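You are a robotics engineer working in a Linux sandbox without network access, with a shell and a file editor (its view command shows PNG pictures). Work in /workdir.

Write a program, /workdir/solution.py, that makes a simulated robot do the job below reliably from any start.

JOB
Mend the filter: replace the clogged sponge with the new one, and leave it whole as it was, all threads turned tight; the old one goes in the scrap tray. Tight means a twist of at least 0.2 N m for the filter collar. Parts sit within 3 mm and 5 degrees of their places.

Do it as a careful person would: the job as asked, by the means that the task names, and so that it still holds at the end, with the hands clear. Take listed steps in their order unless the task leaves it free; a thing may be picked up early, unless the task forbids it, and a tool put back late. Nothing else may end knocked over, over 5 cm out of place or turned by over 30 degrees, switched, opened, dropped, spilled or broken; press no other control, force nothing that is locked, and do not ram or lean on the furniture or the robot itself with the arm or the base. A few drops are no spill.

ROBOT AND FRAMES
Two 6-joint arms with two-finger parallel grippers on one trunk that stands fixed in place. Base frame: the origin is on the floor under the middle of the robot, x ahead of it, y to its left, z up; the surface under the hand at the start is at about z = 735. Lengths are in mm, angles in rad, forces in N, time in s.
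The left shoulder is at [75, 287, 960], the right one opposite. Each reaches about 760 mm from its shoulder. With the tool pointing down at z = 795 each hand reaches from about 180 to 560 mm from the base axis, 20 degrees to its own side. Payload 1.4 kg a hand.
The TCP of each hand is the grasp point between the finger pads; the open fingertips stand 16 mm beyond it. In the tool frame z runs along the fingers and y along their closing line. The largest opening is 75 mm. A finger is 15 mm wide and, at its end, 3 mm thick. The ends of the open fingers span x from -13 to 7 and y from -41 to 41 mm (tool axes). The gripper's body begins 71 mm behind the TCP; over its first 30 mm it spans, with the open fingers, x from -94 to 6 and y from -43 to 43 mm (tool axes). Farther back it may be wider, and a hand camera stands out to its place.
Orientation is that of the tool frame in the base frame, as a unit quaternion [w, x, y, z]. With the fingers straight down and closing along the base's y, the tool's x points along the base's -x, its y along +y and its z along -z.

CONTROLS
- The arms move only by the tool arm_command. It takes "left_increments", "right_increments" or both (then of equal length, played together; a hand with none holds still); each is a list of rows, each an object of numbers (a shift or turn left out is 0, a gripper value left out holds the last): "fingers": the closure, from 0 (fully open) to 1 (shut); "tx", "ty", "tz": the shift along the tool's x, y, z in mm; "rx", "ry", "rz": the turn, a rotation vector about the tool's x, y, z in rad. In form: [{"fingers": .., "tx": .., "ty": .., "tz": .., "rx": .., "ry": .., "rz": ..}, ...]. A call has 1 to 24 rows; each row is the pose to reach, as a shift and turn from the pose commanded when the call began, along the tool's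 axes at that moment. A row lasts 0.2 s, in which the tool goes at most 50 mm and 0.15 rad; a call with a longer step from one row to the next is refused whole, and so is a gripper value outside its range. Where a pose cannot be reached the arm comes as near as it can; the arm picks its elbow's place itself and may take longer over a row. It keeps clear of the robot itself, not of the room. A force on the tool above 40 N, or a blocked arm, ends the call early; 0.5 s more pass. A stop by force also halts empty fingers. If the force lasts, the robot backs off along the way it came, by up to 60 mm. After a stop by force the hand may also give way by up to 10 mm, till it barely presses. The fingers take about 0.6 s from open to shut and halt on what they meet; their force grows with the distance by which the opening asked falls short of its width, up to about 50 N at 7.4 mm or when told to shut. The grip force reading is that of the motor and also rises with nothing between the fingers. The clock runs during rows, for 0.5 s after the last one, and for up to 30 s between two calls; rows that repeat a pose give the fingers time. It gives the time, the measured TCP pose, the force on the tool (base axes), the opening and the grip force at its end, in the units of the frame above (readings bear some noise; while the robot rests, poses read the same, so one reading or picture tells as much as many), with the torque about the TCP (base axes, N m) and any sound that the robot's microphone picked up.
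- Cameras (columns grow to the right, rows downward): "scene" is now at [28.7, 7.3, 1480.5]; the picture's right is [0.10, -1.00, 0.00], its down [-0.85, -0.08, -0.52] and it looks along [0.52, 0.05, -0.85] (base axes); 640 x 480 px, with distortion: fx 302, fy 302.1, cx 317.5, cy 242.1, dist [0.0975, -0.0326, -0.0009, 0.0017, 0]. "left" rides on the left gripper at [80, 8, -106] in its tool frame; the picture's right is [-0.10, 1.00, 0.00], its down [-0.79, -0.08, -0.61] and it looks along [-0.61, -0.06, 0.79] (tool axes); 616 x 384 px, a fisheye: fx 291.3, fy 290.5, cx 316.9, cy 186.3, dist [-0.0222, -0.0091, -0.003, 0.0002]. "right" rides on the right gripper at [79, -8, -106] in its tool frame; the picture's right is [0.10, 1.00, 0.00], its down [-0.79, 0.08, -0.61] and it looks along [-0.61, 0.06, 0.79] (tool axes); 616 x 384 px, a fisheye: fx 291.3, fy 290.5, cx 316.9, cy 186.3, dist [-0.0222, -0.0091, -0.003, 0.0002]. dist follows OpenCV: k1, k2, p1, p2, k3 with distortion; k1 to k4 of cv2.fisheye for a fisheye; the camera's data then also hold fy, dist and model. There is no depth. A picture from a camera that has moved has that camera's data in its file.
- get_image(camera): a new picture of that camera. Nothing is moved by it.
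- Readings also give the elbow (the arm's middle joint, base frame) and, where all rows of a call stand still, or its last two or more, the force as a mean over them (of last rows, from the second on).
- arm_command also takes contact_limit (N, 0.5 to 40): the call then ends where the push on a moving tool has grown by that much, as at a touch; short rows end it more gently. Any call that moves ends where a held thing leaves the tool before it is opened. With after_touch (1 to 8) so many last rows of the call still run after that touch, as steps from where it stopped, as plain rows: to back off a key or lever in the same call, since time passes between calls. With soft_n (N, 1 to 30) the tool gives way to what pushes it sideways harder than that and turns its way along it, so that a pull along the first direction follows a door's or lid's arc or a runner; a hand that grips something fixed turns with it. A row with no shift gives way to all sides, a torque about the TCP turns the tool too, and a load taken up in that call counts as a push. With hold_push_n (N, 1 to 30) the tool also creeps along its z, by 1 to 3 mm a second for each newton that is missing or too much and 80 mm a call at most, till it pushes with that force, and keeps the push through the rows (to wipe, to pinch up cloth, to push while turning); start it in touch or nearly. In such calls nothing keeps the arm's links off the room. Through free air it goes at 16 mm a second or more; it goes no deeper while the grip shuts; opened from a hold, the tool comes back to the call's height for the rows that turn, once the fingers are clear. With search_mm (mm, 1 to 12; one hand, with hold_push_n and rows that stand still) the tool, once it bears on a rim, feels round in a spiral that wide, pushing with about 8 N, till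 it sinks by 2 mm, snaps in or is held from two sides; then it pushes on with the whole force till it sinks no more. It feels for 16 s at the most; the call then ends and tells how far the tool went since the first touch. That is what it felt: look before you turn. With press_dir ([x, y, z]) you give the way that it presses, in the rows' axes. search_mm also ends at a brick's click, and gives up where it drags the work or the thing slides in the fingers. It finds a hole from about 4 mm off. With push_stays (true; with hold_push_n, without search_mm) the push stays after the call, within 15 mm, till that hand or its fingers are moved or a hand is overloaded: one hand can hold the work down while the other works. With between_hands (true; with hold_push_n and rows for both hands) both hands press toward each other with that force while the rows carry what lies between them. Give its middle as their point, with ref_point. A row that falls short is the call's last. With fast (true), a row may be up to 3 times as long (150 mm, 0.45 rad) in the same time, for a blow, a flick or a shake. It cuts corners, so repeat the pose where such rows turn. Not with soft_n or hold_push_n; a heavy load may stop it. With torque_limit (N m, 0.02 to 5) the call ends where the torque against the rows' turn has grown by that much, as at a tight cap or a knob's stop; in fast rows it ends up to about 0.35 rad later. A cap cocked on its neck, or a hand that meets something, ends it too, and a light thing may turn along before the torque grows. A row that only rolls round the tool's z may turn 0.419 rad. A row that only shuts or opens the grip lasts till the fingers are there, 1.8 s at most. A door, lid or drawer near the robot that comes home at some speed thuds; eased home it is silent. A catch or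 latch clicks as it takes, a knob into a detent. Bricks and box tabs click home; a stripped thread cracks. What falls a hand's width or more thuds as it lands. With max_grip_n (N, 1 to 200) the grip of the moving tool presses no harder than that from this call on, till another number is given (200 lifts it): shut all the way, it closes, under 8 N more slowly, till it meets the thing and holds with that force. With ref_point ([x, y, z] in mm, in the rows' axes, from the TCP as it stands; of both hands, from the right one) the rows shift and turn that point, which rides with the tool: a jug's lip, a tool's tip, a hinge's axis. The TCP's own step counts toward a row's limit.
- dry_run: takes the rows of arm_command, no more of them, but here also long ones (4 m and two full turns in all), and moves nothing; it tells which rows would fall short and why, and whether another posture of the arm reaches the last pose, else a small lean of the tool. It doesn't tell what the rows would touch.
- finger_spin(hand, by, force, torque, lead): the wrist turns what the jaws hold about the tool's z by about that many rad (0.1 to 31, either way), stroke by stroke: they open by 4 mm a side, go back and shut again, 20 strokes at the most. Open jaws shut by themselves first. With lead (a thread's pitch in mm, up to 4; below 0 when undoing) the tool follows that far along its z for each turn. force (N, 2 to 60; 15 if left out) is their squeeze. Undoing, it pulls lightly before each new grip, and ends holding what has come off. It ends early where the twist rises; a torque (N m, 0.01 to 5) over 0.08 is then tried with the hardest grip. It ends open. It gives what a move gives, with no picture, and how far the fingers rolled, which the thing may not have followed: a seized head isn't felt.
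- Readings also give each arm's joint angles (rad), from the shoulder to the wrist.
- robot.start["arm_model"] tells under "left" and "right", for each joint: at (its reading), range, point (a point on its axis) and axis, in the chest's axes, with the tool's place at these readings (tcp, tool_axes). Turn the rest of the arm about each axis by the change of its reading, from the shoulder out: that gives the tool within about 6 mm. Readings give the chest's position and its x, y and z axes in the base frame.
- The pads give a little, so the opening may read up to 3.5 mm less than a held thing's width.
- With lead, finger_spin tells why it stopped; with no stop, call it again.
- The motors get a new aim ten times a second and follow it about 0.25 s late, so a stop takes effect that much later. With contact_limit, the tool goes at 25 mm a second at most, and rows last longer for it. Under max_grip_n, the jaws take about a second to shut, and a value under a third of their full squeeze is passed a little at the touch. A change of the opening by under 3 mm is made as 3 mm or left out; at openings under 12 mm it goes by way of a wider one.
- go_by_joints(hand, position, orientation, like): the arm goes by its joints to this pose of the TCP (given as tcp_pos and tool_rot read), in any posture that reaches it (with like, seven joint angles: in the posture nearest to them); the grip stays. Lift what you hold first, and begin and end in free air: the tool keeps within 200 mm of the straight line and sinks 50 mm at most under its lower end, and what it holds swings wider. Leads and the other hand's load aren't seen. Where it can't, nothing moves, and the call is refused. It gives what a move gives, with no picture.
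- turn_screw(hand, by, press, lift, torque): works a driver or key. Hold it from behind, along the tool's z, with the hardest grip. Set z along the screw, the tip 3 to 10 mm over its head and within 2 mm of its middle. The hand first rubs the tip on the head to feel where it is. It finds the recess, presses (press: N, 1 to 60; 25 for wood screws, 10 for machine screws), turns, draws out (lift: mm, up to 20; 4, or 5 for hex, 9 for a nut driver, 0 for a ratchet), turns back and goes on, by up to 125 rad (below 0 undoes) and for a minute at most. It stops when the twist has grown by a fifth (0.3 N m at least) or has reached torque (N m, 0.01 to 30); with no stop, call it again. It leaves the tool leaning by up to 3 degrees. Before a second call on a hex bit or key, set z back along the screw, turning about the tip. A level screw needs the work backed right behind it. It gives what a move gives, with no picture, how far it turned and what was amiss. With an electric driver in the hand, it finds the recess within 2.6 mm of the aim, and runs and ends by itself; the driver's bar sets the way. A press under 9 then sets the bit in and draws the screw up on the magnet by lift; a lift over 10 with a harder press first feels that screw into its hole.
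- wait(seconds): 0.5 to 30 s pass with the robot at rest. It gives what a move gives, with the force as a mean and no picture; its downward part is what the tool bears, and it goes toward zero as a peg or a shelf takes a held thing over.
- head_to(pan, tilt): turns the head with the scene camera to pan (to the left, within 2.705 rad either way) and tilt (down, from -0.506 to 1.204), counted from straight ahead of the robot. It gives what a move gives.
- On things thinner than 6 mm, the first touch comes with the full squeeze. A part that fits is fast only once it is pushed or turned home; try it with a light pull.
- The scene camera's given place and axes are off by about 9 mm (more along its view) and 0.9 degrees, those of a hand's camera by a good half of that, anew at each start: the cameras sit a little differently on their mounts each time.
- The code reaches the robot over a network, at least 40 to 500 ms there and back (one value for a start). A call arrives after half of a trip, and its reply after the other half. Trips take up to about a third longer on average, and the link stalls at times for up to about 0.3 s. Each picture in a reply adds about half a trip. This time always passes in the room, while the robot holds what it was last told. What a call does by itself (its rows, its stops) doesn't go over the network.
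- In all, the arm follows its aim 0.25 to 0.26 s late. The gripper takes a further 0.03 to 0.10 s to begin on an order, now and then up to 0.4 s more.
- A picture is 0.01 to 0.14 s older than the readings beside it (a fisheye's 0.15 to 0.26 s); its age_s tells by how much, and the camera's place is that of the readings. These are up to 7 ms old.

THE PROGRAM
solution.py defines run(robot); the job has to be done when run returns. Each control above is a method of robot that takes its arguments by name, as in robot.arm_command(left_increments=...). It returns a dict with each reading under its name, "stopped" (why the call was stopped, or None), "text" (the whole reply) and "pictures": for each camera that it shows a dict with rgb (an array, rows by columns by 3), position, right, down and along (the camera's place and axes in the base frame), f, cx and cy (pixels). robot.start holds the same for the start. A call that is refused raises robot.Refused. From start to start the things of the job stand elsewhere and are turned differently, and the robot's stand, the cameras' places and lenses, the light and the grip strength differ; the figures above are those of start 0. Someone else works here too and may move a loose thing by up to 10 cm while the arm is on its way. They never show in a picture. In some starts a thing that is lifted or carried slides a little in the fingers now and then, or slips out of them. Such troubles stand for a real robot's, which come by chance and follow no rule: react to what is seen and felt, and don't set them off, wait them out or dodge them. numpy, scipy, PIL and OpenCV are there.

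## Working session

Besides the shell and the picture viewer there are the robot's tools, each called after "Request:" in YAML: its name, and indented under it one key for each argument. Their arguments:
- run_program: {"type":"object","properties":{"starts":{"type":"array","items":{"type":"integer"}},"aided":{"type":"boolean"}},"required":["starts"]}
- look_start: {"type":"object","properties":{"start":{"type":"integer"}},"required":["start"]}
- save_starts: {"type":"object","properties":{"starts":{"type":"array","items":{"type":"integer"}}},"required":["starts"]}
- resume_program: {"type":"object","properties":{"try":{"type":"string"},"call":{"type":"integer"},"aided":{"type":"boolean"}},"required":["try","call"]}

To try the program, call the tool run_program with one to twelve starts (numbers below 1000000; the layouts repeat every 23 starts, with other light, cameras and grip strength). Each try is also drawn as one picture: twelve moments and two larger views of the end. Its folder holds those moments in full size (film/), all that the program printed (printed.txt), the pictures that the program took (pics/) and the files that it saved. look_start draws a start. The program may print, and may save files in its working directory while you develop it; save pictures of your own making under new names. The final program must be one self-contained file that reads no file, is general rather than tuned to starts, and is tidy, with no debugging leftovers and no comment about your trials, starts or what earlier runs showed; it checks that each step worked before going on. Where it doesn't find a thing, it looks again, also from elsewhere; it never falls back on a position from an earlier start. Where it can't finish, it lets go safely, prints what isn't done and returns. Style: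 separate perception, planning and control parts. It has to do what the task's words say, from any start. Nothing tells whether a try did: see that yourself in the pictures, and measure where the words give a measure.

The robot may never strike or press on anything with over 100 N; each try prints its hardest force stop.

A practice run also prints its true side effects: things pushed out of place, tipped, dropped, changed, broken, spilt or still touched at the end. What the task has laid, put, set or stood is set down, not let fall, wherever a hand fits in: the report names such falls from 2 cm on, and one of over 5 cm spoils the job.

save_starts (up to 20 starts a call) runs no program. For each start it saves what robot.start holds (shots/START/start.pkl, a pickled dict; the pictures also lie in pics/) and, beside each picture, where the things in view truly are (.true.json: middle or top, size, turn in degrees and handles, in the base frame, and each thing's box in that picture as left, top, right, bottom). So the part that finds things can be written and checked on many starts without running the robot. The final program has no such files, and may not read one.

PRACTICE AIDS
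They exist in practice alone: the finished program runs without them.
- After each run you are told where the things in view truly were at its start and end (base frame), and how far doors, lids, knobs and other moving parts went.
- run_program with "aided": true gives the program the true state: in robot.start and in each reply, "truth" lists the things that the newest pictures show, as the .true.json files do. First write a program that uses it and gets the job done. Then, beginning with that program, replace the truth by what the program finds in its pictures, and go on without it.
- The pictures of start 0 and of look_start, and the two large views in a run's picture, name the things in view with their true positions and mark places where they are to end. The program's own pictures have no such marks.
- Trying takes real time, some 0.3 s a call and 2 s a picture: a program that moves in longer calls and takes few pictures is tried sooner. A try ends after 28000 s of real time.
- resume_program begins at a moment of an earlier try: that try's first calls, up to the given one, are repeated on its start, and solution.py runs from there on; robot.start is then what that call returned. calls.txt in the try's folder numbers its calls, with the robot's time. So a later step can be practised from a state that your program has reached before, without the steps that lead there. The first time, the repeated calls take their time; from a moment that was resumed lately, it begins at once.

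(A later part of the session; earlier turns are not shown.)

```bash
cd /workdir && cat src/e_planning.py
```

```text
# =============================================================================
# Planning: postures, grips and routes
# =============================================================================

class Trouble(Exception):
    """A step went wrong in a way that another attempt may mend."""


REST = np.array([-0.55, -0.25, 1.75, 1.4, 1.57, 0.0])  # folded, and swung out of the other arm's way
STIFFNESS = np.array([80.0, 80.0, 80.0, 10.0, 10.0, 10.0])  # N m of torque to a rad by which a joint's command leads
LEAST_BEND = 0.5  # of the elbow
ROOM, OWN_ROOM = 32.0, 18.0  # clearance that is wanted round an arm, and between a hand and the robot's body
HOLD_RADIUS = 43.0  # where on the foot's disc the second hand presses
# By its own readings, the robot keeps a hand out of this box and this far from the shoulder.
KEEP_OUT, SHOULDER_RADIUS = Box(Pose((0, 0, 432)), (163, 433, 432)), 72.0
# Tilts of the hand with which each part may be held, the best first.
COLLAR_TILTS = (0.25, 0.12, 0.36)
TUBE_TILTS = (0.18, 0.3, 0.45)
SPONGE_TILTS = (0.25, 0.4, 0.1, 0.55, -0.05, 0.7, -0.2, 0.85, -0.32)


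def tool_frame(position, yaw, tilt=0.0, tilt_yaw=None):
    """The tool pointing down with its body toward yaw, its fingers then swung by tilt toward tilt_yaw."""
    upright = turn(UP * yaw) @ np.diag([-1.0, 1.0, -1.0])
    return Pose(position, turn(heading((yaw if tilt_yaw is None else tilt_yaw) - np.pi / 2) * tilt) @ upright)


def grip_at(height, tilt, inset=3.5):
    """The tool in a part's own frame; the inset puts the part's axis well within the pads."""
    return tool_frame((-inset, 0, height), 0.0, tilt)


def beads(start, end, radius, count):
    return [(*point, radius) for point in np.linspace(start, end, count)]


# Spheres (x, y, z, radius) in tool axes; a finger's y counts from its pad.
FINGER_BEADS = np.array(
    [(2, 1.5, 12, 4), (-4, 1.5, 12, 4), (1, 2.5, 3, 5), (-10, 2.5, 3, 5)] + beads((0, 4, -9), (-19, 4, -9), 6, 3)
    + beads((-2, 7, -23), (-28, 7, -23), 8, 3) + beads((-4, 10, -39), (-48, 10, -39), 11, 4)
    + beads((-6, 13, -56), (-88, 13, -56), 14, 5))
HAND_BEADS = np.array(
    [bead for y in (-31, -10, 10, 31) for bead in beads((-6, y, -73), (-92, y, -73), 13, 5)]
    + [(-82, 0, -94, 18)] + beads((-44, 0, -95), (-44, 0, -175), 33, 4)
    + beads((0, 0, -116), (66, 0, -116), 11, 5) + [(86, 0, -113, 22)])


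def hand_spheres(tool, opening):
    fingers = FINGER_BEADS + (0, opening / 2, 0, 0)
    hand = np.vstack([fingers, fingers * (1, -1, 1, 1), HAND_BEADS])
    return np.column_stack([tool.apply(hand[:, :3]), hand[:, 3]])


class Kinematics:
    """An arm's chain of joints, from the robot's own description of it."""

    def __init__(self, model, chest):
        self.used = [i for i, (low, high) in enumerate(model["range"]) if high > low]
        self.home = np.array(model["at"])[self.used]
        self.limits = np.array(model["range"])[self.used]
        self.points = chest.apply(np.array(model["point"])[self.used])
        self.axes = unit(np.array(model["axis"])[self.used]) @ chest.R.T
        self.tool = chest * Pose(model["tcp"], Rotation.from_matrix(np.array(model["tool_axes"]).T).as_matrix())
        self.shoulder = self.points[0]

    def chain(self, q):
        """The tool's pose, and a point on each joint's axis and that axis."""
        R, shift = np.eye(3), np.zeros(3)
        points, axes = np.empty((6, 3)), np.empty((6, 3))
        for i in range(6):
            points[i], axes[i] = R @ self.points[i] + shift, R @ self.axes[i]
            R = R @ turn(self.axes[i] * (q[i] - self.home[i]))
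            shift = points[i] - R @ self.points[i]
        return Pose(shift, R) * self.tool, points, axes

    def forward(self, q):
        return self.chain(q)[0]

    def jacobian(self, q):
        """The TCP's shift and the tool's turn for each joint, as columns."""
        tool, points, axes = self.chain(q)
        return np.cross(axes, tool.p - points).T, axes.T

    def inverse(self, pose, seed):
        """Joint angles that come nearest to the pose, and the miss (mm, with 200 mm to a rad)."""
        q = np.array(seed, float)
        for _ in range(30):
            tool, points, axes = self.chain(q)
            miss = np.r_[pose.p - tool.p, 200 * rotvec(pose.R @ tool.R.T)]
            if norm(miss) < 0.02:
                break
            jacobian = np.vstack([np.cross(axes, tool.p - points).T, 200 * axes.T])
            step = jacobian.T @ np.linalg.solve(jacobian @ jacobian.T + 30 * np.eye(6), miss)
            moved = np.clip(q + step * min(1.0, 0.5 / np.abs(step).max()), *(self.limits + (-0.12, 0.12)).T)
            if np.abs(moved - q).max() < 1e-5:
                break
            q = moved
        return q, norm(miss)

    def spheres(self, q, opening):
        """Spheres (x, y, z, radius) that cover the hand, the wrist and both long links."""
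        tool, points, axes = self.chain(q)
        wrist = tool.apply((-44, 0, -168))
        links = (beads(wrist + 58 * axes[4], wrist + 80 * axes[4], 40, 2)
                 + beads(points[3] - 15 * axes[3], points[3] + 15 * axes[3], 38, 2)
                 + beads(points[3], points[2], 42, 7)[1:] + beads(points[2], points[1], 52, 5)[:-1])
        return np.vstack([hand_spheres(tool, opening), links])

    def own_room(self, q, opening):
        """The room between the hand and the robot's body, as the robot itself reckons it."""
        hand = hand_spheres(self.forward(q), opening)
        from_box = KEEP_OUT.distance(hand[:, :3])
        from_box[-1] += 10  # the camera may come nearer
        from_shoulder = np.linalg.norm(hand[:, :3] - self.shoulder, axis=1) - SHOULDER_RADIUS
        return (np.minimum(from_box, from_shoulder) - hand[:, 3]).min()

    def margin(self, q):
        """How far the joint that is nearest to its end is from it."""
        return np.minimum(q - self.limits[:, 0], self.limits[:, 1] - q).min()

    def within_limits(self, q):
        return np.clip(q, *(self.limits + (0.03, -0.03)).T)


def sphere_gaps(spheres, others):
    return (cdist(spheres[:, :3], others[:, :3]) - others[:, 3]).min(axis=1) - spheres[:, 3]


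def best_of(options):
    """Of options that are (cost, choice), the one that costs least."""
    return min(options, key=lambda option: option[0], default=(np.inf, None))


def cheapest(options, failure):
    """The choice that costs least; a Trouble if none can be had."""
    cost, choice = best_of(options)
    if np.isinf(cost):
        raise Trouble(failure)
    return choice


class Planner:
    """Chooses arms, grips, places and routes that are in reach and clear of the scene."""

    def __init__(self, scene, arms):
        self.scene, self.arms = scene, arms

    def other(self, arm):
        return self.arms[arm is self.arms[0]]

    def gaps(self, arm, spheres, ignore, other_spheres):
        """The room round each of an arm's spheres."""
        centres = spheres[:, :3]
        room = np.min([solid.distance(centres - arm.shift if solid in TRUNK else centres)
                       for solid in self.scene.solids(*ignore)] + [centres[:, 2] - BOARD_Z], axis=0)
        return np.minimum(room - spheres[:, 3], sphere_gaps(spheres, other_spheres) - 8)

    def rate(self, arm, tool, opening, ignore=(), seed=None):
        """The cost of a pose with the other arm at rest (inf if it can't be had), and its joint angles."""
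        if seed is None:
            seed = np.array([-arm.side * arm.azimuth(tool.p), 0.6, 1.6, 0.7, 1.57, 0])
        q, miss = arm.solve(tool, seed)
        margin = arm.kinematics.margin(q)
        if miss > 1 or margin < 0.06 or q[2] < LEAST_BEND:
            return np.inf, q
        spheres, own_room = arm.spheres(q, opening), arm.own_room(q, opening)
        gaps = self.gaps(arm, spheres, ignore, self.other(arm).spheres(REST, FULL_OPENING))
        wanted = np.clip(0.25 * np.linalg.norm(spheres[:, :3] - tool.p, axis=1), 2, ROOM)
        shortages = [(0.2 - margin) / 0.1, (1.0 - q[2]) / 0.25, (wanted - gaps).max() / 8, (OWN_ROOM - own_room) / 5]
        return (float((np.maximum(shortages, 0) ** 2).sum()) if gaps.min() > -1 and own_room > 2 else np.inf), q

    # --- looking ---

    def viewpoints(self, arm, target, thing=None):
        """Rated joint angles from which the hand's camera sees a point."""
        solids, azimuth = self.scene.solids(thing), arm.azimuth(target)
        corners = target + np.array([(0, 0, 0), (30, 0, 0), (-30, 0, 0), (0, 30, 0), (0, -30, 0)])
        distances, slants, spins = (310, 380, 450), (0.6, 0.73, 0.45, 0.95), (0, -0.5, 0.5, -1, 1, -1.5, 1.5)
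        for distance, slant, spin in itertools.product(distances, slants, spins):
            eye = target + distance * (UP * np.cos(slant) - heading(azimuth + spin) * np.sin(slant))
            tool = tool_frame(eye, azimuth + spin, max(0.25, slant - 0.5))
            cost, q = self.rate(arm, tool.shifted(-tool.R @ arm.mount.p), FULL_OPENING)
            hidden = np.any([solid.hits(eye, unit(corners - eye))[0] < distance - 30 for solid in solids], axis=0)
            yield cost + 6 * hidden.mean() + distance / 150 + 3 * abs(slant - 0.6) + 0.6 * abs(spin), q

    # --- taking and placing ---

    def stations(self, arm, pose, grip, rise, ignore, opening=FULL_OPENING):
        """Rated frames of a part at a pose, spun about its axis, to hold it by a grip there and rise mm above."""
        if pose.lying:
            frames = [(0.0, Pose.along(pose.p, pose.axis) * Pose.upright((0, 0, 0), bearing(pose.axis) + spin))
                      for spin in (0, np.pi)]
        else:
            azimuth, way_up = arm.azimuth(pose.p), Pose() if pose.standing else UPSIDE_DOWN
            frames = [(abs(spin), Pose.upright(pose.p, azimuth + spin) * way_up) for spin in np.arange(-2.4, 2.41, 0.4)]
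        for cost, frame in frames:
            low, q = self.rate(arm, frame * grip, opening, ignore)
            if np.isfinite(low):
                high = self.rate(arm, (frame * grip).shifted(UP * rise), opening, ignore, q)[0]
                yield 0.7 * cost + low + 0.5 * high, frame

    def pick_arguments(self, part):
        """How far the hand rises over a part that it takes, and what it may come close to."""
        if part in self.scene.filter.levels:
            return POST_TOP + 22 - self.scene.filter.levels[part], (self.scene.filter,)
        return 55.0, (part,)

    def pickups(self, arm, part, grip, pose=None):
        """Rated frames in which a part can be taken by a grip."""
        return self.stations(arm, pose or self.scene.pose_of(part), grip, *self.pick_arguments(part))

    @staticmethod
    def way_out(arm):
        """The level shift that brings an arm's load out from under the plate, so that it can be lifted."""
        middle = PLATE.pose.local(arm.load_pose.apply(UP * arm.load.height / 2) - arm.shift)
        outside = level(middle - np.clip(middle, -PLATE.half, PLATE.half))
        return unit(outside) * max(arm.load.radius + 18 - norm(outside), 0)

    def transfer(self, part, tilts):
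        """The arm and the grip with which a part is best taken and brought to where it belongs, or None."""
        scene, best, least = self.scene, None, np.inf
        if not scene.pose_of(part).standing:
            return None
        for arm, tilt in itertools.product(self.arms, tilts):
            grip = grip_at(part.grip_height, tilt)
            cost = 4 * abs(tilt - tilts[0]) + best_of(self.pickups(arm, part, grip))[0]
            if cost < least:
                cost += best_of(self.deliveries(arm, part, grip))[0]
            if cost < least:
                best, least = (arm, grip), cost
        return best

    def deliveries(self, arm, part, grip):
        """Rated frames in which a part, held by a grip, is brought to where it belongs."""
        scene = self.scene
        if part is scene.old_sponge:
            floor = scene.tray.pose.raised(TRAY_FLOOR - TRAY_RIM / 2)
            return [(cost + norm(aside) / 6, frame) for aside in plane_grid(14, 14, 14.0)
                    for cost, frame in self.stations(arm, Pose(floor.apply(aside)), grip, 45, (scene.tray, part))]
        seat = scene.filter.pose.raised(part.seat)
        if part is scene.collar:
            return [(cost, Pose.upright(seat.p, high)) for cost, (_, high) in self.sweeps(arm, grip)]
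        return self.stations(arm, seat, grip, POST_TOP + 25 - part.seat, (scene.filter, part))

    def free_places(self, arm, part, count=10):
        """Rated poses on the board to stand a part, well away from all else."""
        points = self.scene.floor_points(20.0, -45.0)
        room = self.scene.room(points, part)
        reach = np.linalg.norm(level(points - arm.kinematics.shoulder), axis=1)
        way = np.linalg.norm(points - (self.scene.filter.pose or self.scene.board).p, axis=1)
        cost = (np.maximum(105 - room, 0) / 22) ** 2 + (np.abs(reach - 370) / 110) ** 2 + way / 250
        return [(cost[i], Pose(points[i])) for i in np.argsort(cost)[:3 * count:3]]

    def parking(self, arm, part, grip, count=10):
        """Rated frames in which a part, held by a grip, can be stood on the board."""
        return [(cost + extra, frame) for cost, place in self.free_places(arm, part, count)
                for extra, frame in self.stations(arm, place, grip, 50, (part,))]

    def landings(self, arm, part, grip, lying):
        """Rated frames in which to leave a part: upright, leaning so little that it rocks upright, or handily lying."""
        topple = np.arctan2(part.radius, part.height / 2)
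        for cost, place in self.free_places(arm, part, 3):
            for lean in np.array([0, 0.28, 0.55] if lying else [0]) * topple * np.sign(grip.axis[0]):
                leaning = Pose(UP * part.radius * abs(np.sin(lean)), turn((0, lean, 0)))
                for extra, frame in self.stations(arm, place, leaning * grip, 50, (part,)):
                    yield cost + extra + 3 * abs(lean) / topple, frame * leaning
            for away in (-1.9, 1.9, np.pi) if lying else ():
                pose = part.lying_at(place.p, arm.azimuth(place.p) + away)
                for extra, frame in self.stations(arm, pose, grip, 50, (part,)):
                    yield cost + extra + 18, frame

    def rearrangement(self, part):
        """For a part that isn't upright or is hard to get at: an arm and a grip to move it, and its frames from and to.

        One that is upside down can only be brought onto its side at first.
        """
        pose = self.scene.pose_of(part)
        poses = [pose] + [Pose.along(pose.apply(UP * part.height), -pose.axis)] * (part.reversible and pose.lying)
        if pose.standing:
            heights, tilts = [part.grip_height], np.arange(-0.9, 1.1, 0.15)
        elif pose.lying:
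            heights, tilts = (0.55 * part.height, 0.78 * part.height), np.outer((-1, 1), np.arange(0.7, 2.4, 0.15))
        else:
            heights, tilts = [-3.0], np.outer((-1, 1), np.arange(2.2, 2.7, 0.06))
        picks = []
        for arm, height, tilt in itertools.product(self.arms, heights, tilts.ravel()):
            grip = grip_at(height, tilt, 2.0 if pose.standing else np.sign(tilt) * max(18 - part.shape[-1][0], 0))
            cost, frame = best_of(option for end in poses for option in self.pickups(arm, part, grip, end))
            picks.append((cost + 1.5 * abs(tilt), arm, grip, frame))
        options = [(np.inf, None)]
        for cost, arm, grip, frame in sorted(picks, key=lambda option: option[0]):
            if cost < min(option[0] for option in options) - 2:
                options += [(cost + extra, (arm, grip, frame, landing))
                            for extra, landing in self.landings(arm, part, grip, not pose.standing)]
        return cheapest(options, f"no hand can get at the {part.name}")

    # --- work on the filter ---

    def overreach(self, points):
        """By how much a filter at these points is too far off for both hands to work on it."""
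        reach = [np.linalg.norm(level(points - arm.kinematics.shoulder), axis=-1) for arm in self.arms]
        return np.maximum(np.minimum(*reach) - 480, np.maximum(*reach) - 610)

    def removal(self):
        """For bringing the filter nearer: the arm, its grip, the filter's frame, and the way to a free place."""
        foot = self.scene.filter
        ways = level(self.scene.floor_points(10.0, -60.0) - foot.pose.p)
        room = np.min([self.scene.room(foot.pose.p + share * ways, foot) for share in (0.5, 1.0)], axis=0)
        way = ways[np.argmin(np.linalg.norm(ways, axis=1) + 4 * np.maximum(self.overreach(foot.pose.p + ways) + 14, 0)
                             + 2 * np.maximum(85 - room, 0))]
        options = []
        for arm, tilt in itertools.product(self.arms, np.arange(0.2, 1.0, 0.12)):
            grip = grip_at(foot.handle[0], tilt)
            for cost, frame in self.stations(arm, foot.pose, grip, 50, (foot,)):
                arrival = self.rate(arm, frame.shifted(way) * grip, FULL_OPENING, (foot,))[0]
                options.append((cost + 3 * tilt + arrival, (arm, grip, frame, way)))
        return cheapest(options, "the filter is out of reach")

    @staticmethod
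    def softness(arm, q):
        """How far the command has to lead the TCP for each newton of upright force (mm)."""
        shifts, _ = arm.kinematics.jacobian(q + arm.offset)
        return norm(shifts @ arm.straining(UP, q))

    def holds(self, arm):
        """Rated poses, in the foot's frame, with the shut fingertips on the foot's disc."""
        foot = self.scene.filter
        azimuth = arm.azimuth(foot.pose.p)
        stack = Body(foot.shape[1:], foot.pose)
        sides, spins = np.arange(-1.8, 1.81, 0.45), np.arange(-1.6, 1.61, 0.8)
        for side, lean, skew, spin in itertools.product(sides, (0.42, 0.55, 0.68), (-0.65, 0, 0.65), spins):
            tip = UP * FOOT[0][2] - heading(azimuth + side) * HOLD_RADIUS
            hold = tool_frame(tip, azimuth + spin, lean, azimuth + side + skew).raised(-TIP_REACH)
            cost, q = self.rate(arm, hold.shifted(foot.pose.p), 0.0, (foot,))
            if np.isfinite(cost):
                spheres = arm.spheres(q, 0.0)
                gaps = stack.distance(spheres[:, :3]) - spheres[:, 3]
                wanted = np.clip(0.2 * np.linalg.norm(spheres[:, :3] - foot.pose.p - tip, axis=1), 4, 14)
                leaving = arm.solve(hold.shifted(foot.pose.p + 0.6 * level(hold.p) + UP * 20), q)[0]
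                shortages = [(wanted - gaps).max() / 3, (OWN_ROOM - arm.own_room(leaving, 0.0)) / 5]
                if gaps.min() > 3:
                    yield cost + self.softness(arm, q) + (np.maximum(shortages, 0) ** 2).sum(), hold, q

    def pulls(self, arm):
        """Rated frames and grips for pulling the tube off."""
        tube = self.scene.tube
        for tilt in TUBE_TILTS:
            grip = grip_at(tube.grip_height, tilt)
            for cost, frame in self.stations(arm, self.scene.pose_of(tube), grip, 60, (self.scene.filter,), 45.0):
                q = self.rate(arm, frame * grip, 45.0)[1]
                yield cost + self.softness(arm, q), frame, grip, q

    def tug(self, shunned):
        """For pulling the tube: the holding arm and its pose on the foot, and the pulling arm's frame and grip."""
        options = []
        for holder in self.arms:
            puller = self.other(holder)
            holds = sorted(self.holds(holder), key=lambda option: option[0])[:60]
            pulls = sorted(self.pulls(puller), key=lambda option: option[0])[:12]
            holding = [np.vstack([holder.spheres(q + holder.straining(-UP * push, q), 0.0) for push in (0, 25)])
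                       for _, _, q in holds]
            for pull_cost, frame, grip, q in pulls:
                pulling = np.vstack([puller.spheres(q + puller.straining(UP * pull, q), 45.0) for pull in (0, 35)])
                for (hold_cost, hold, _), spheres in zip(holds, holding):
                    gap = sphere_gaps(spheres, pulling).min()
                    again = sum(arm is holder and hold.gap(tried)[1] < 0.4 for arm, tried in shunned)
                    cost = pull_cost + hold_cost + max((ROOM - gap) / 10, 0) ** 2 + 3 * again
                    options.append((cost if gap > 5 else np.inf, (holder, hold, frame, grip)))
        return cheapest(options, "the two hands can't both get at the filter")

    def sweeps(self, arm, grip):
        """Rated pairs of yaws between which a hand can swing the collar."""
        collar, foot = self.scene.collar, self.scene.filter
        yaws = arm.azimuth(foot.pose.p) + np.arange(-1.75, 1.76, 0.25)
        down, up = ([self.rate(arm, Pose.upright(foot.pose.p + UP * height, yaw) * grip, 62.0, (foot, collar))[0]
                     for yaw in yaws] for height in (collar.seat + 2, POST_TOP + 22))
        return [(max(down[i:j + 1]) + 0.2 * (up[i] + up[j]) + 16 / (yaws[j] - yaws[i]), (yaws[i], yaws[j]))
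                for i, j in itertools.combinations(range(len(yaws)), 2) if j - i >= 5]

    def strokes(self, arms):
        """For turning the collar: the arm, its grip, and the yaws between which it can sweep."""
        options = []
        for arm, tilt in itertools.product(arms, COLLAR_TILTS):
            grip = grip_at(self.scene.collar.grip_height, tilt)
            options += [(cost + 8 * abs(tilt - COLLAR_TILTS[0]), (arm, grip, *yaws))
                        for cost, yaws in self.sweeps(arm, grip)]
        return cheapest(options, "no hand can turn the collar")

    # --- routes ---

    def detours(self, arm, q):
        """Ways out of a posture: up or to the arm's own side, folding the arm, or both."""
        def fold(q, share):
            return q + share * np.r_[0, (REST - q)[1:]]

        ways = [[], [fold(q, 0.4)], [fold(q, 1.0)]]
        for shift in ((0, 0, 60), (0, 0, 130), (0, 110 * arm.side, 15)):
            raised, miss = arm.solve(arm.pose_at(q).shifted(shift), q)
            if miss < 1 and raised[2] > LEAST_BEND and arm.kinematics.margin(raised) > 0.04:
                ways += [[raised], [raised, fold(raised, 0.6)]]
        return ways

    def route(self, arm, goal, opening):
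        """Joint angles, a row apart, from where the arm is to a goal, rated by the room (mm) that they lack."""
        other = self.other(arm)
        other_spheres = np.vstack([other.spheres(q, other.opening) for q in (other.q, other.q + other.lead)])

        def room(q):
            return np.array([self.gaps(arm, arm.spheres(q, opening), (), other_spheres).min(),
                             arm.own_room(q, opening)])

        def rows(corners):
            path = [corners[0]]
            for start, end in zip(corners, corners[1:]):
                shift, angle = arm.pose_at(start).gap(arm.pose_at(end))
                count = int(max(shift / 34, angle / 0.11, np.abs(end - start).max() / 0.12)) + 2
                path += list(np.linspace(start, end, count)[1:])
            return path

        ends = [(arm.pose_at(q).p, room(q)) for q in (arm.q, goal)]
        paths = sorted((rows([arm.q] + out + back[::-1] + [goal])
                        for out in self.detours(arm, arm.q) for back in self.detours(arm, goal)), key=len)
        best, least = paths[0], np.inf
        for path in paths:
            shortage = 0.0
            for q in path[1:-1]:
                tcp = arm.pose_at(q).p
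                wanted = np.min([(ROOM, OWN_ROOM)] + [gap - 1 + 0.15 * norm(tcp - end) for end, gap in ends], axis=0)
                shortage = max(shortage, *(wanted - room(q)))
                if shortage >= least:
                    break
            if shortage < least:
                best, least = path, shortage
            if least <= 0:
                break
        return least, best[1:]
```

```bash
cd /workdir && cat src/d_parts.py
```

```text
# =============================================================================
# Perception: the things of the job
# =============================================================================

BOARD_Z = 744.0
BOARD_HALF = (310.0, 275.0)
LEAFLET_FACE = Pose((138, 0, 130), turn((0, -1.047, 0)))  # in the board's frame; its x runs up the page
LEAFLET_HALF = (150.0, 210.0)
TRAY_HALF, TRAY_RIM, TRAY_FLOOR = 60.0, 22.0, 4.0

# Shapes as stacks of (radius, bottom, top, colour), from each part's own underside.
FOOT = [(54.6, 0, 10.7, "dark"), (30.4, 10.7, 40, "dark")]
POST = [(12.0, 40, 106, "dark"), (7.5, 106, 122, "dark")]
OLD_SPONGE = [(29, 0, 50, "brown")]
NEW_SPONGE = [(29, 0, 50, "blue")]
COLLAR = [(21.9, -0.7, 14.4, "green")]
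TUBE = [(15.6, 0.5, 16.6, "pale"), (11.3, 16.6, 86, "pale")]
# The hard parts from close by, with their top face and its bore, which show in any light.
COLLAR_DETAIL = [(22.3, 0, 4.2, "green"), (19.9, 4.2, 16.6, "green"), (20.0, 16.6, 16.7, "face"),
                 (12.9, 16.7, 16.8, "bore"), (12.9, -0.1, 0, "bore")]
TUBE_DETAIL = [(15.3, 0, 16.1, "pale"), (11.0, 16.1, 84.8, "pale"), (11.1, 84.8, 84.9, "face"),
               (8.6, 84.9, 85.0, "bore")]
SPONGE_BORES = [(13.0, -0.1, 0, "bore"), (13.0, 50, 50.1, "bore")]
NECK_TOP, POST_TOP = (high for _, _, high, _ in POST)

# The plate that the arms are mounted on, which may overhang the board, and the mast of the head.
PLATE = Box(Pose((36, 0, 832)), (125, 437, 28))
TRUNK = (PLATE, Box(Pose((-10, 0, 1200)), (45, 45, 340)))

GOOD_MATCH, GOOD_FIT, SURE_FIT = 0.25, 0.42, 0.68


class Part(Body):
    """A part of the filter. Its pose is None while it is not known where it is."""

    def __init__(self, name, shape, seat, grip_height, grip_width, detail=None, slope=0.0, soft=False):
        super().__init__(shape, None)
        self.name, self.detail = name, detail
        self.seat = seat  # height of its underside in the finished filter
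        self.grip_height, self.grip_width = grip_height, grip_width
        self.clear_width = min(FULL_OPENING, grip_width + 30)
        self.slope = slope  # of its axis when it lies on its side
        self.soft = soft  # it is squashed to its grip width, not gripped hard
        self.reversible = soft  # a sponge is the same either way up

    def lying_at(self, point, yaw):
        middle = level(point) + UP * (BOARD_Z + self.radius)
        return Pose.along(middle - heading(yaw) * self.height / 2, heading(yaw) + UP * self.slope)

    def resting_poses(self, point):
        """The ways in which it can stand or lie on the board at a point. A flat ring may land upside down, too."""
        upright = Pose(level(point) + UP * BOARD_Z)
        lying = [self.lying_at(point, yaw) for yaw in np.arange(0, np.pi if self.reversible else 2 * np.pi, np.pi / 8)]
        return [upright] + lying + [upright.raised(self.height) * UPSIDE_DOWN] * (self.height < self.radius)


class Filter(Body):
    """The foot with the parts that sit on it."""

    name, detail, soft, reversible = "filter", None, False, False

    def __init__(self, parts):
        super().__init__(FOOT, None)
        self.levels = {}
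        for part in parts:
            self.add(part, part.seat)

    @property
    def handle(self):
        """The height and the width at which it can be gripped as a whole."""
        return max([(self.levels[part] + part.grip_height, part.grip_width) for part in self.levels if not part.soft],
                   default=(113.0, 21.0))

    def add(self, part, height):
        self.levels[part] = height
        self._restack()

    def remove(self, part):
        if part in self.levels:
            part.pose = self.pose.raised(self.levels.pop(part))
            self._restack()

    def without(self, part):
        return Body(self._stack([other for other in self.levels if other is not part]), self.pose)

    def resting_poses(self, point):
        return [Pose(level(point) + UP * BOARD_Z)]

    def _stack(self, parts):
        shape = FOOT + [(radius, low + self.levels[part], high + self.levels[part], colour)
                        for part in parts for radius, low, high, colour in part.shape]
        covered = max(high for _, _, high, _ in shape)
        return shape + [(radius, max(low, covered), high, colour) for radius, low, high, colour in POST
                        if high > covered + 3]

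    def _restack(self):
        self.shape = self._stack(self.levels)


class Scene:
    """What is known of where things are."""

    def __init__(self):
        self.old_sponge = Part("clogged sponge", OLD_SPONGE, 40.0, 36.0, 55.0, soft=True)
        self.new_sponge = Part("new sponge", NEW_SPONGE, 40.0, 36.0, 55.0, soft=True)
        self.collar = Part("collar", COLLAR, 90.0, 19.0, 42.0, COLLAR_DETAIL, -0.19)
        self.tube = Part("lift tube", TUBE, 108.0, 72.0, 20.0, TUBE_DETAIL, -0.06)
        self.parts = (self.old_sponge, self.new_sponge, self.collar, self.tube)
        self.filter = Filter((self.old_sponge, self.collar, self.tube))
        self.board = self.leaflet = self.tray = None
        self.carried = set()

    def place_board(self, pose):
        self.board = pose
        self.leaflet = Box(pose * LEAFLET_FACE.raised(-90), (LEAFLET_HALF[0] + 5, LEAFLET_HALF[1] + 5, 95))

    def place_tray(self, pose):
        self.tray = Box(pose.raised(TRAY_RIM / 2), (TRAY_HALF, TRAY_HALF, TRAY_RIM / 2))

    def pose_of(self, part):
        return self.filter.pose.raised(self.filter.levels[part]) if part in self.filter.levels else part.pose

    def host_of(self, part):
        return self.filter if part in self.filter.levels else part

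    def in_tray(self, part):
        if self.tray is None or part in self.filter.levels or part in self.carried or part.pose is None:
            return False
        x, y, z = self.tray.pose.local(part.middle)
        return max(abs(x), abs(y)) < TRAY_HALF - (6 if part.pose.axis[2] > 0.98 else 18) and z < 32

    def solids(self, *but):
        """All that stands on the board or belongs to the trunk."""
        loose = [part for part in self.parts if part not in self.filter.levels and part not in self.carried]
        return [solid for solid in (self.filter, self.leaflet, self.tray, *loose, *TRUNK)
                if solid is not None and solid.pose is not None and solid not in but]

    def room(self, points, *but):
        """How much room there is round a tall thing that stands at each of these points."""
        return np.min([solid.distance(points + UP * height) for solid in self.solids(*but) for height in (5, 80, 140)],
                      axis=0)

    def over_board(self, points, border):
        return (np.abs(self.board.local(points)[:, :2]) < np.add(BOARD_HALF, border)).all(axis=1)

    def misleading(self, thing, eye, points):
        """Whether the lines of sight to these points end on something that can be taken for a thing.

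        The leaflet has drawings of all parts; its edges and the tray's gleam are as pale as the tube.
        """
        decoys = ((self.leaflet, 25), (self.tray, 8)) if thing is self.tube else ((self.leaflet, 8),)
        rays = unit(points - eye)
        depth = np.min([Box(box.pose, box.half + margin).hits(eye, rays)[0] for box, margin in decoys if box], axis=0)
        return eye[2] + rays[:, 2] * depth > BOARD_Z

    def could_be(self, thing, eye, body):
        """Whether a body that was fitted to a picture may really be this thing, resting on the board."""
        return abs(body.footing[2] - BOARD_Z) < 45 and not self.misleading(thing, eye, body.footing[None])[0]

    def floor_points(self, step, border=0.0):
        """Points on the board, and up to border beyond it, where something can stand."""
        points = self.board.apply(plane_grid(BOARD_HALF[0] + border, BOARD_HALF[1] + border, step))
        return points[self.leaflet.distance(points + UP * 10) > 0]


def match_rectangles(view, rectangles, clear, places, yaws, step):
    """The pose on the board's plane at which rectangles best enclose what their images show, where all is clear.

    Each rectangle is (frame, half sizes, image). Returns the pose and its contrast, from 0 to 1.
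    """
    along = np.linspace(-0.85, 0.85, 8)
    sides = [(np.column_stack([0 * along + x + y * along, 0 * along + y + x * along, 0 * along]), np.array([x, y, 0]))
             for x, y in ((1, 0), (-1, 0), (0, 1), (0, -1))]
    size = max(max(half) for _, half, _ in rectangles)

    def contrast(places, yaw, band):
        total = 0.0
        for frame, half, image in rectangles:
            probes = [frame.apply(np.vstack([edge * (*half, 0) + sign * band * out for edge, out in sides]))
                      for sign in (-1, 1)]
            inner, outer = (view.project(ring @ turn(UP * yaw).T + places[:, None]) for ring in probes)
            shown = view.sample(clear, inner) * view.sample(clear, outer)
            change = view.sample(image, inner) - view.sample(image, outer)
            total += (shown * change).mean(axis=1) / np.maximum(shown.mean(axis=1), 0.7)
        return total / len(rectangles)

    while True:
        band = max(step, norm(places.mean(axis=0) - view.pose.p) / 100)
        scores = np.array([contrast(places, yaw, band) + contrast(places, yaw, 2 * band) for yaw in yaws]) / 2
        row, column = np.unravel_index(scores.argmax(), scores.shape)
        if step < 3:
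            return Pose.upright(places[column], yaws[row]), float(scores.max())
        step /= 2
        places, yaws = places[column] + plane_grid(3 * step, 3 * step, step), yaws[row] + np.arange(-3, 4) * step / size


def find_board(view):
    """The work board with its leaflet, or None."""
    paper = ((view.tone[..., 2] > -0.4) & (view.tone[..., 1] > -0.2) & (view.tone[..., 0] < 0.12)).astype(np.float32)
    rectangles = [(Pose(), BOARD_HALF, view.share("board")), (LEAFLET_FACE, LEAFLET_HALF, paper)]
    places = plane_grid(300, 560, 24) + (480, 0, BOARD_Z)
    pose, contrast = match_rectangles(view, rectangles, view.clear(), places, np.arange(-1.5, 1.51, 0.09), 24)
    return pose if contrast > 0.2 else None


def find_tray(view, scene, points):
    """The tray near one of these points and how clearly it shows, or None."""
    others = scene.solids(scene.tray, scene.old_sponge)
    for solid in others:
        points = points[solid.distance(points + UP * 5) > 0.7 * TRAY_HALF]
    points = points[view.open_to(points, [solid for solid in others if isinstance(solid, Box)])]
    if not len(points):
        return None, 0.0
    metal = (1 - view.share("board")) * (1 - view.share("blue")) * (view.tone[..., 2] > -1.6)
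    rectangle = (Pose(UP * TRAY_RIM), (TRAY_HALF - 2, TRAY_HALF - 2), metal.astype(np.float32))
    clear = view.clear() * cv2.erode(view.free_of(scene.solids(scene.tray, scene.leaflet)), np.ones((5, 5)))
    pose, contrast = match_rectangles(view, [rectangle], clear, points, np.arange(0, np.pi / 2, 0.2), 10)
    return (pose if contrast > 0.3 else None), contrast


def find_body(view, shape, poses, shifts, others, slack=12.0, lean=0.06, detail=None):
    """The shape as it shows near one of these poses, moved by one of the shifts; or None."""
    guesses = sorted((Body(shape, pose).seek(view, shifts, others) for pose in poses), key=lambda body: -body.match)
    found = []
    for body in [body for body in guesses[:4] if body.match > max(GOOD_MATCH, 0.7 * guesses[0].match)]:
        rough = body.pose
        body.fit(view, slack, lean, others).fit(view, 4.0, lean / 2, others)
        refined = [Body(detail, start).fit(view, 2.5, lean / 2, others).fit(view, 4.0, lean, others)
                   for start in ((rough, body.pose) if detail else ())]
        found += [(fitted.quality + body.match, fitted) for fitted in refined or [body]]
    best = max(found, key=lambda option: option[0], default=(0, None))[1]
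    return best if best and best.quality > GOOD_FIT else None


def find_anywhere(view, scene, thing):
    """A thing wherever it shows on the board, standing or lying; or None."""
    others = scene.solids(thing, scene.tray)
    points = scene.floor_points(5.0, 50.0)
    points = points[view.shows(view.project(points)) & ~scene.misleading(thing, view.pose.p, points)]
    if not len(points):
        return None
    centre = points[np.linalg.norm(points - np.median(points, axis=0), axis=1).argmin()]
    rough = max((Body(thing.shape, pose).seek(view, points - centre, others) for pose in thing.resting_poses(centre)),
                key=lambda body: body.match)
    body = find_body(view, thing.shape, thing.resting_poses(rough.footing), plane_grid(80, 80, 4.0), others, lean=0.1)
    return body if body and scene.could_be(thing, view.pose.p, body) else None


def find_held(view, part, pose, opening):
    """A part between the fingers, near the pose at which it was taken; or None."""
    shape = part.shape + SPONGE_BORES if part.soft else part.detail
    squash, play = (min(1.0, opening / (2 * part.radius)), 1.57) if part.soft else (1.0, 0.42)
    body = Body(shape, pose, squash).fit(view, 1.5, 0.03).fit(view, 1.5, 0.05)
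    tool = view.gripper.pose
    slides = plane_grid(7, 22, 1.2) @ np.array([pose.R[:, 0], pose.axis, UP])
    guesses = [Body(shape, pose.turned(turn(tool.R[:, 1] * pitch), tool.p), squash).snap(view, slides)
               for pitch in np.linspace(-play, play, 39 if part.soft else 15)]
    for guess in sorted(guesses, key=lambda guess: -guess.match)[:4]:
        if guess.fit(view, 1.5, 0.05).fit(view, 1.5, 0.05).quality > body.quality + 0.04:
            body = guess
    return body if body.quality > (0.58 if part.soft else 0.62) else None


def fills_fingers(view, part):
    """Whether a part's colour shows between the fingers."""
    probes = view.project(view.gripper.pose.apply([plane_grid(10, 10, 5.0) + UP * depth for depth in (0, 15, 30)]))
    return view.sample(view.share(part.shape[0][3]), probes).mean(axis=1).max() > 0.3


def find_level(view, scene, part, low, high):
    """The height between low and high at which a part shows on the filter's axis, or None."""
    foot = scene.filter.pose
    rough = Body(part.shape, foot).seek(view, np.arange(low, high + 0.1)[:, None] * foot.axis)
    body = max((Body(part.shape, rough.pose.raised(rise)).fit(view, 2.0, 0.01, [Body(FOOT + POST, foot)])
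                for rise in (0, -5, 5)), key=lambda body: body.quality)
    place = foot.local(body.pose.p)
    return float(place[2]) if rough.match > GOOD_MATCH and body.quality > GOOD_FIT and norm(place[:2]) < 5 else None
```

```bash
cd /workdir && cat src/g_handling.py
```

```text
# =============================================================================
# Control: looking, taking and setting down
# =============================================================================

WIDE_REACH = 135.0  # how far from its last place a thing is looked for at first
SOFT_SQUEEZE = 2.0  # N; any harder, and a sponge pinches the post
FIRST_SQUEEZE = 18.0  # N with which the fingers meet a loose hard part
DRIFT = 14.0  # a thing that shows this near its last place hasn't moved: the arm's reckoning has


class Handler:
    """What both arms can do with any part, with a look before and a check after."""

    def __init__(self, link):
        self.link, self.arms = link, link.arms
        self.scene = Scene()
        self.planner = Planner(self.scene, self.arms)

    # --- getting about ---

    def fold(self):
        for arm in self.arms:
            for goal in (np.r_[arm.q[0], REST[1:]], REST):
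                arm.follow(np.linspace(arm.q, goal, int(np.abs(goal - arm.q).max() / 0.11) + 2)[1:], FULL_OPENING)

    def travel(self, arm, goal, opening=None):
        arm.follow(self.planner.route(arm, goal, max(arm.opening, opening or 0.0))[1], opening)
        arm.lead = np.clip(arm.lead, -DEAD_BAND, DEAD_BAND)

    def travel_to(self, arm, tool, opening=None):
        q = self.planner.rate(arm, tool, arm.opening)[1]
        if arm.pose_at(q).gap(tool)[0] > 15:
            raise Trouble(f"the {arm.name} hand can't reach its pose")
        self.travel(arm, arm.kinematics.within_limits(q), opening)

    def rest(self, arm):
        if not arm.resting:
            self.travel(arm, REST)

    def make_way(self, arm):
        """Put the other arm to rest. If that one is hemmed in, this one gets out of its way first."""
        other = self.planner.other(arm)
        if not (arm.resting or other.resting) and self.planner.route(other, REST, other.opening)[0] > 4:
            self.rest(arm)
        self.rest(other)

    # --- looking ---

    def view(self, arm=None):
        """A new picture by a hand's camera, or else by the head's."""
        floor = self.scene.floor_points(10.0) if self.scene.board else None
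        return arm.view(floor) if arm else View(self.link.picture("scene"), floor=floor)

    def survey(self):
        """Find the board and all on it."""
        scene, board = self.scene, None
        pan, tilt = self.link.readings["head pan, tilt"]
        for turned in (0.0, 0.5, -0.5):
            if turned:
                self.link.call("head_to", pan=pan + turned, tilt=tilt)
            board = find_board(self.view())
            if board:
                break
        if board is None:
            raise Trouble("the work board isn't in sight")
        scene.place_board(board)
        view = self.view()
        for thing in (scene.filter, scene.new_sponge):
            self.spot(view, thing)
        tray = find_tray(view, scene, scene.floor_points(10.0))[0]
        if tray:
            scene.place_tray(tray)

    def spot(self, view, thing):
        """Note where a thing shows in a picture from afar, if it does."""
        body = find_anywhere(view, self.scene, thing)
        if body:
            sight = body.middle - view.pose.p
            place = body.pose.shifted(sight * (BOARD_Z - body.footing[2]) / sight[2])
            thing.pose = Pose(level(place.p) + UP * BOARD_Z) if body.pose.standing else place
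        return body is not None

    def occluders(self, arm, thing):
        other = self.planner.other(arm)
        return (self.scene.solids(thing, self.scene.tray)
                + ([Body(arm.load.shape, arm.load_pose)] if arm.load else [])
                + ([] if other.resting else [Spheres(other.spheres(other.q, other.opening))]))

    def sight(self, arm, thing, reach=10.0, touched=False, view=None):
        """Measure a thing's pose with a hand's camera. Returns the picture, or None if it doesn't show there."""
        scene, view = self.scene, view or self.view(arm)
        others, shifts = self.occluders(arm, thing), plane_grid(reach, reach, 3.0 if reach < 40 else 5.0)
        places = thing.footing + shifts
        shifts = shifts[scene.over_board(places, 50.0) & ~scene.misleading(thing, view.pose.p, places)]
        body = find_body(view, thing.shape, [thing.pose], shifts, others, 12.0 if reach > 12 else 5.0,
                         detail=thing.detail)
        if reach > 40 and not (body and body.pose.standing and body.quality > SURE_FIT):
            poses = [thing.pose, *thing.resting_poses(thing.middle)]
            body = find_body(view, thing.shape, poses, shifts, others, detail=thing.detail)
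        if body is None or not scene.could_be(thing, view.pose.p, body):
            return None
        if not body.pose.standing:
            thing.pose = body.pose
            return view
        first = not arm.sightings
        seen = arm.calibrate(body.pose, 0.008 if thing is scene.filter else 0.03, 1.5)
        pose = Pose(seen.apply(UP * body.seen_height) - UP * body.seen_height)
        error = level(thing.pose.p - pose.p)
        if not touched and thing.pose.standing and norm(error) < (2.8 * DRIFT if first else DRIFT):
            arm.shift, pose = arm.shift + error, pose.shifted(error)
        thing.pose = pose
        view.pose, view.gripper.pose = arm.tool * arm.mount, arm.tool
        return view

    def resight(self, arm, thing, reach=10.0, touched=False):
        """Measure a thing's pose anew from nearby. If it doesn't show further afield either, it counts as lost."""
        view = self.view(arm)
        for width in (reach, WIDE_REACH):
            if self.sight(arm, thing, width, touched, view):
                return view
        thing.pose = None
        raise Trouble(f"the {thing.name} isn't where it was")

    def look_at(self, arm, target, thing=None, anew=False):
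        """Point a hand's camera at a target; with anew, from elsewhere than where it is."""
        self.make_way(arm)
        options = [(cost + 9 * (anew and np.abs(q - arm.q).max() < 0.6), q)
                   for cost, q in self.planner.viewpoints(arm, target, thing)]
        self.travel(arm, cheapest(options, "there is no place to look from"), None if arm.load else FULL_OPENING)

    def nearest_arm(self, target, thing=None):
        """The free arm that has the best view of a point."""
        return cheapest([(cost, arm) for arm in self.arms if not arm.load
                         for cost, _ in self.planner.viewpoints(arm, target, thing)], "there is no place to look from")

    def inspect(self, arm, thing):
        """Go and measure a thing. If it doesn't show near its last place from two sides, it counts as lost."""
        for anew in (False, True):
            self.look_at(arm, thing.middle, thing, anew)
            view = self.sight(arm, thing, WIDE_REACH)
            if view:
                return view
        thing.pose = None
        raise Trouble(f"the {thing.name} can't be made out")

    def outlooks(self):
        """Pictures of the board: by the head's camera, then by the hands' from several places."""
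        for arm in self.arms:
            self.rest(arm)
        yield self.view()
        for x, y in ((-130, -150), (-130, 150), (-230, 0), (0, -230), (0, 230), (-250, -250), (-250, 250)):
            target = self.scene.board.apply((x, y, 20))
            try:
                arm = self.nearest_arm(target)
            except Trouble:
                continue
            self.look_at(arm, target)
            yield self.view(arm)

    def search(self, thing):
        """Look all over the board for a thing, till a close look bears out what was spotted from afar."""
        for view in self.outlooks():
            if self.spot(view, thing):
                with suppress(Trouble):
                    return self.inspect(self.nearest_arm(thing.middle, thing), thing)
                thing.pose = None
        raise Trouble(f"the {thing.name} is nowhere in sight")

    def inspect_tray(self, arm):
        scene = self.scene
        if arm and scene.tray:
            self.look_at(arm, scene.tray.pose.p, scene.tray)
            if self.sight_tray(self.view(arm), WIDE_REACH):
                return
        scene.tray = None
        for view in self.outlooks():
            tray = find_tray(view, scene, scene.floor_points(10.0))[0]
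            if tray:
                return scene.place_tray(tray)
        raise Trouble("the scrap tray is nowhere in sight")

    def sight_tray(self, view, reach):
        scene = self.scene
        tray = find_tray(view, scene, plane_grid(reach, reach, 10.0) + level(scene.tray.pose.p) + UP * BOARD_Z)[0]
        if tray:
            scene.place_tray(tray)
        return tray is not None

    # --- taking ---

    def reach_for(self, arm, part, frame, grip, opening, pinned=False):
        """Bring the open fingers round a part, following it if it has moved. Returns the part's frame.

        A part that is pinned down can't have gone, even if it doesn't show.
        """
        host, look = self.scene.host_of(part), self.sight if pinned else self.resight
        rise = (part.height if frame.standing else part.radius) + TIP_REACH + 18 - ((frame * grip).p - frame.p)[2]
        for _ in range(3):
            was = frame
            self.travel_to(arm, (frame * grip).shifted(UP * rise), opening)
            look(arm, host, 24.0)
            frame = frame.laid_on(self.facing(part, frame))
            if frame.gap(was)[1] > 0.5 or frame.gap(was)[0] > 45:
                raise Trouble(f"the {part.name} was moved")
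            if frame.gap(was)[0] < 15:
                break
        arm.move((frame * grip).shifted(UP * 14), 12.0)
        for _ in range(2):
            arm.settle(frame * grip, 1.5)
            if not self.sight(arm, host, 6.0, touched=True):
                break
            frame = frame.laid_on(self.facing(part, frame))
            if arm.tool.gap(frame * grip)[0] < 2.5:
                break
        return frame

    def facing(self, part, frame):
        """A part's pose, taken from the end that a frame starts at."""
        pose = self.scene.pose_of(part)
        if part.reversible and np.dot(pose.axis, frame.axis) < 0:
            return Pose.along(pose.apply(UP * part.height), -pose.axis)
        return pose

    def clasp(self, arm, part, width=None):
        """Close the fingers: on a sponge to its grip width, on a hard part with all their force."""
        if part.soft:
            arm.set_fingers(part.grip_width, SOFT_SQUEEZE)
            for _ in range(3):
                if arm.opening > part.grip_width + 0.2:
                    self.link.call("wait", seconds=0.5)
            return
        if part is not self.scene.filter and part not in self.scene.filter.levels:
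            with suppress(Stopped):
                arm.set_fingers(0.0, FIRST_SQUEEZE)
        try:
            arm.set_fingers(0.0)
        except Stopped:  # the jolt of the fingers can read as a push on the tool
            arm.set_fingers(0.0)
        if abs(arm.opening - (width or part.grip_width)) > 9:
            raise Trouble(f"the fingers missed the {part.name}")

    def hold(self, arm, part, frame):
        """Note that a hand now carries a part, which it took at frame."""
        in_tool = arm.tool.inverse() * frame
        axis = unit(in_tool.axis * (1, 0, 1))
        centred = Pose(in_tool.p * (1, 0, 1), np.column_stack([np.cross((0, 1, 0), axis), (0, 1, 0), axis]))
        self.scene.filter.remove(part)
        self.scene.carried.add(part)
        arm.load, arm.grip = part, centred.inverse()

    def unload(self, arm):
        arm.load.pose = arm.load_pose
        self.scene.carried.discard(arm.load)
        arm.load = arm.grip = None

    def still_holds(self, arm, view=None):
        """Whether a hand still has its part. Notes how far that has slid in the fingers."""
        part, view = arm.load, view or self.view(arm)
        body = find_held(view, part, arm.load_pose, arm.opening)
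        if body:
            self.hold(arm, part, body.pose)
        if part.soft:
            return body is not None or fills_fingers(view, part)
        if body is None:
            self.link.call("wait", seconds=0.5)  # fingers that have just lost their part take a moment to shut
        return arm.opening > part.grip_width - 12

    def check_load(self, arm, view=None):
        was = arm.grip
        if not self.still_holds(arm, view):
            raise Trouble(f"the {arm.load.name} slipped out of the fingers")
        if angle_between(arm.grip.axis, was.axis) > 0.45:
            raise Trouble(f"the {arm.load.name} has turned in the fingers")

    def clear_post(self, arm):
        """Lift the carried part till it is well over the post."""
        for _ in range(3):
            short = self.scene.filter.pose.p[2] + POST_TOP + 14 - arm.load_pose.p[2]
            if short > 0:
                arm.move(arm.tool.shifted(UP * (short + 13)), 7.0)
            self.check_load(arm)
            if arm.load_pose.p[2] > self.scene.filter.pose.p[2] + POST_TOP + 12:
                return
        raise Trouble(f"the {arm.load.name} doesn't come off the post")

    def grasp(self, arm, part, frame, grip):
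        """Close a hand on a part that is at about this frame. Returns the frame at which it was found."""
        self.make_way(arm)
        frame = self.reach_for(arm, part, frame.laid_on(self.facing(part, frame)), grip, part.clear_width)
        self.clasp(arm, part)
        return frame

    def take(self, arm, part, grip, frame=None):
        """Pick a part up, from the board or off the post."""
        on_post = part in self.scene.filter.levels
        rise = self.planner.pick_arguments(part)[0]
        frame = frame or cheapest(self.planner.pickups(arm, part, grip), f"the {part.name} is out of reach")
        self.hold(arm, part, self.grasp(arm, part, frame, grip))
        if on_post:
            return self.clear_post(arm)
        way = self.planner.way_out(arm)
        if way.any():
            arm.follow(arm.trace(arm.tool.shifted(UP * 5 + share * way) for share in np.linspace(0, 1, 9)))
        arm.retreat(UP * rise, 7.0)
        self.check_load(arm)

    def rearrange(self, part):
        """Turn a part that isn't upright, or move one to where it is easier to take."""
        arm, grip, frame, landing = self.planner.rearrangement(part)
        self.inspect(arm, self.scene.host_of(part))
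        self.take(arm, part, grip, frame)
        self.set_down(arm, landing)
        self.resight(arm, part, 40.0, touched=True)

    def fetch(self, part, tilts):
        """Have a hand hold a part so that it can deliver it. Returns that arm and the frame to deliver it in."""
        scene = self.scene
        for _ in range(7):
            arm = self.carrier(part)
            if arm:
                cost, frame = best_of(self.planner.deliveries(arm, part, arm.grip))
                if np.isfinite(cost):
                    return arm, frame
                self.park(arm)
            if scene.pose_of(part) is None:
                self.search(part)
            host, plan = scene.host_of(part), self.planner.transfer(part, tilts)
            arm = plan[0] if plan else self.nearest_arm(host.middle, host)
            self.inspect(arm, host)
            plan = self.planner.transfer(part, tilts)
            if plan is None:
                self.rearrange(part)
                continue
            if plan[0] is not arm:
                self.inspect(plan[0], host)
            self.take(plan[0], part, plan[1])
        raise Trouble(f"the {part.name} couldn't be picked up")

    def carrier(self, part):
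        return next((arm for arm in self.arms if arm.load is part), None)

    # --- setting down ---

    def set_down(self, arm, frame, rise=35.0):
        """Leave the carried part at a frame on the board or in the tray, and draw the hand away."""
        part = arm.load
        self.travel_to(arm, (frame * arm.grip).shifted(UP * rise))
        self.check_load(arm)
        arm.move((frame * arm.grip).shifted(UP * 14), 10.0)
        arm.move((frame * arm.grip).shifted(-UP * 5), 3.0)
        arm.relax()
        arm.set_fingers(part.clear_width)
        self.unload(arm)
        if frame.axis[2] > 0.5:
            part.pose = Pose(level(part.pose.p) + UP * min(frame.p[2], BOARD_Z + TRAY_FLOOR))
        top = max(part.pose.apply(UP * part.height)[2], BOARD_Z + 2 * part.radius)
        arm.retreat(UP * (top + TIP_REACH + 20 - arm.tool.p[2]))

    def park(self, arm):
        """Stand the carried part on a free place of the board."""
        part = arm.load
        self.make_way(arm)
        places = self.planner.parking(arm, part, arm.grip) or self.planner.landings(arm, part, arm.grip, True)
        self.set_down(arm, cheapest(places, f"there is no room for the {part.name}"))
        self.resight(arm, part, 24.0, touched=True)
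```

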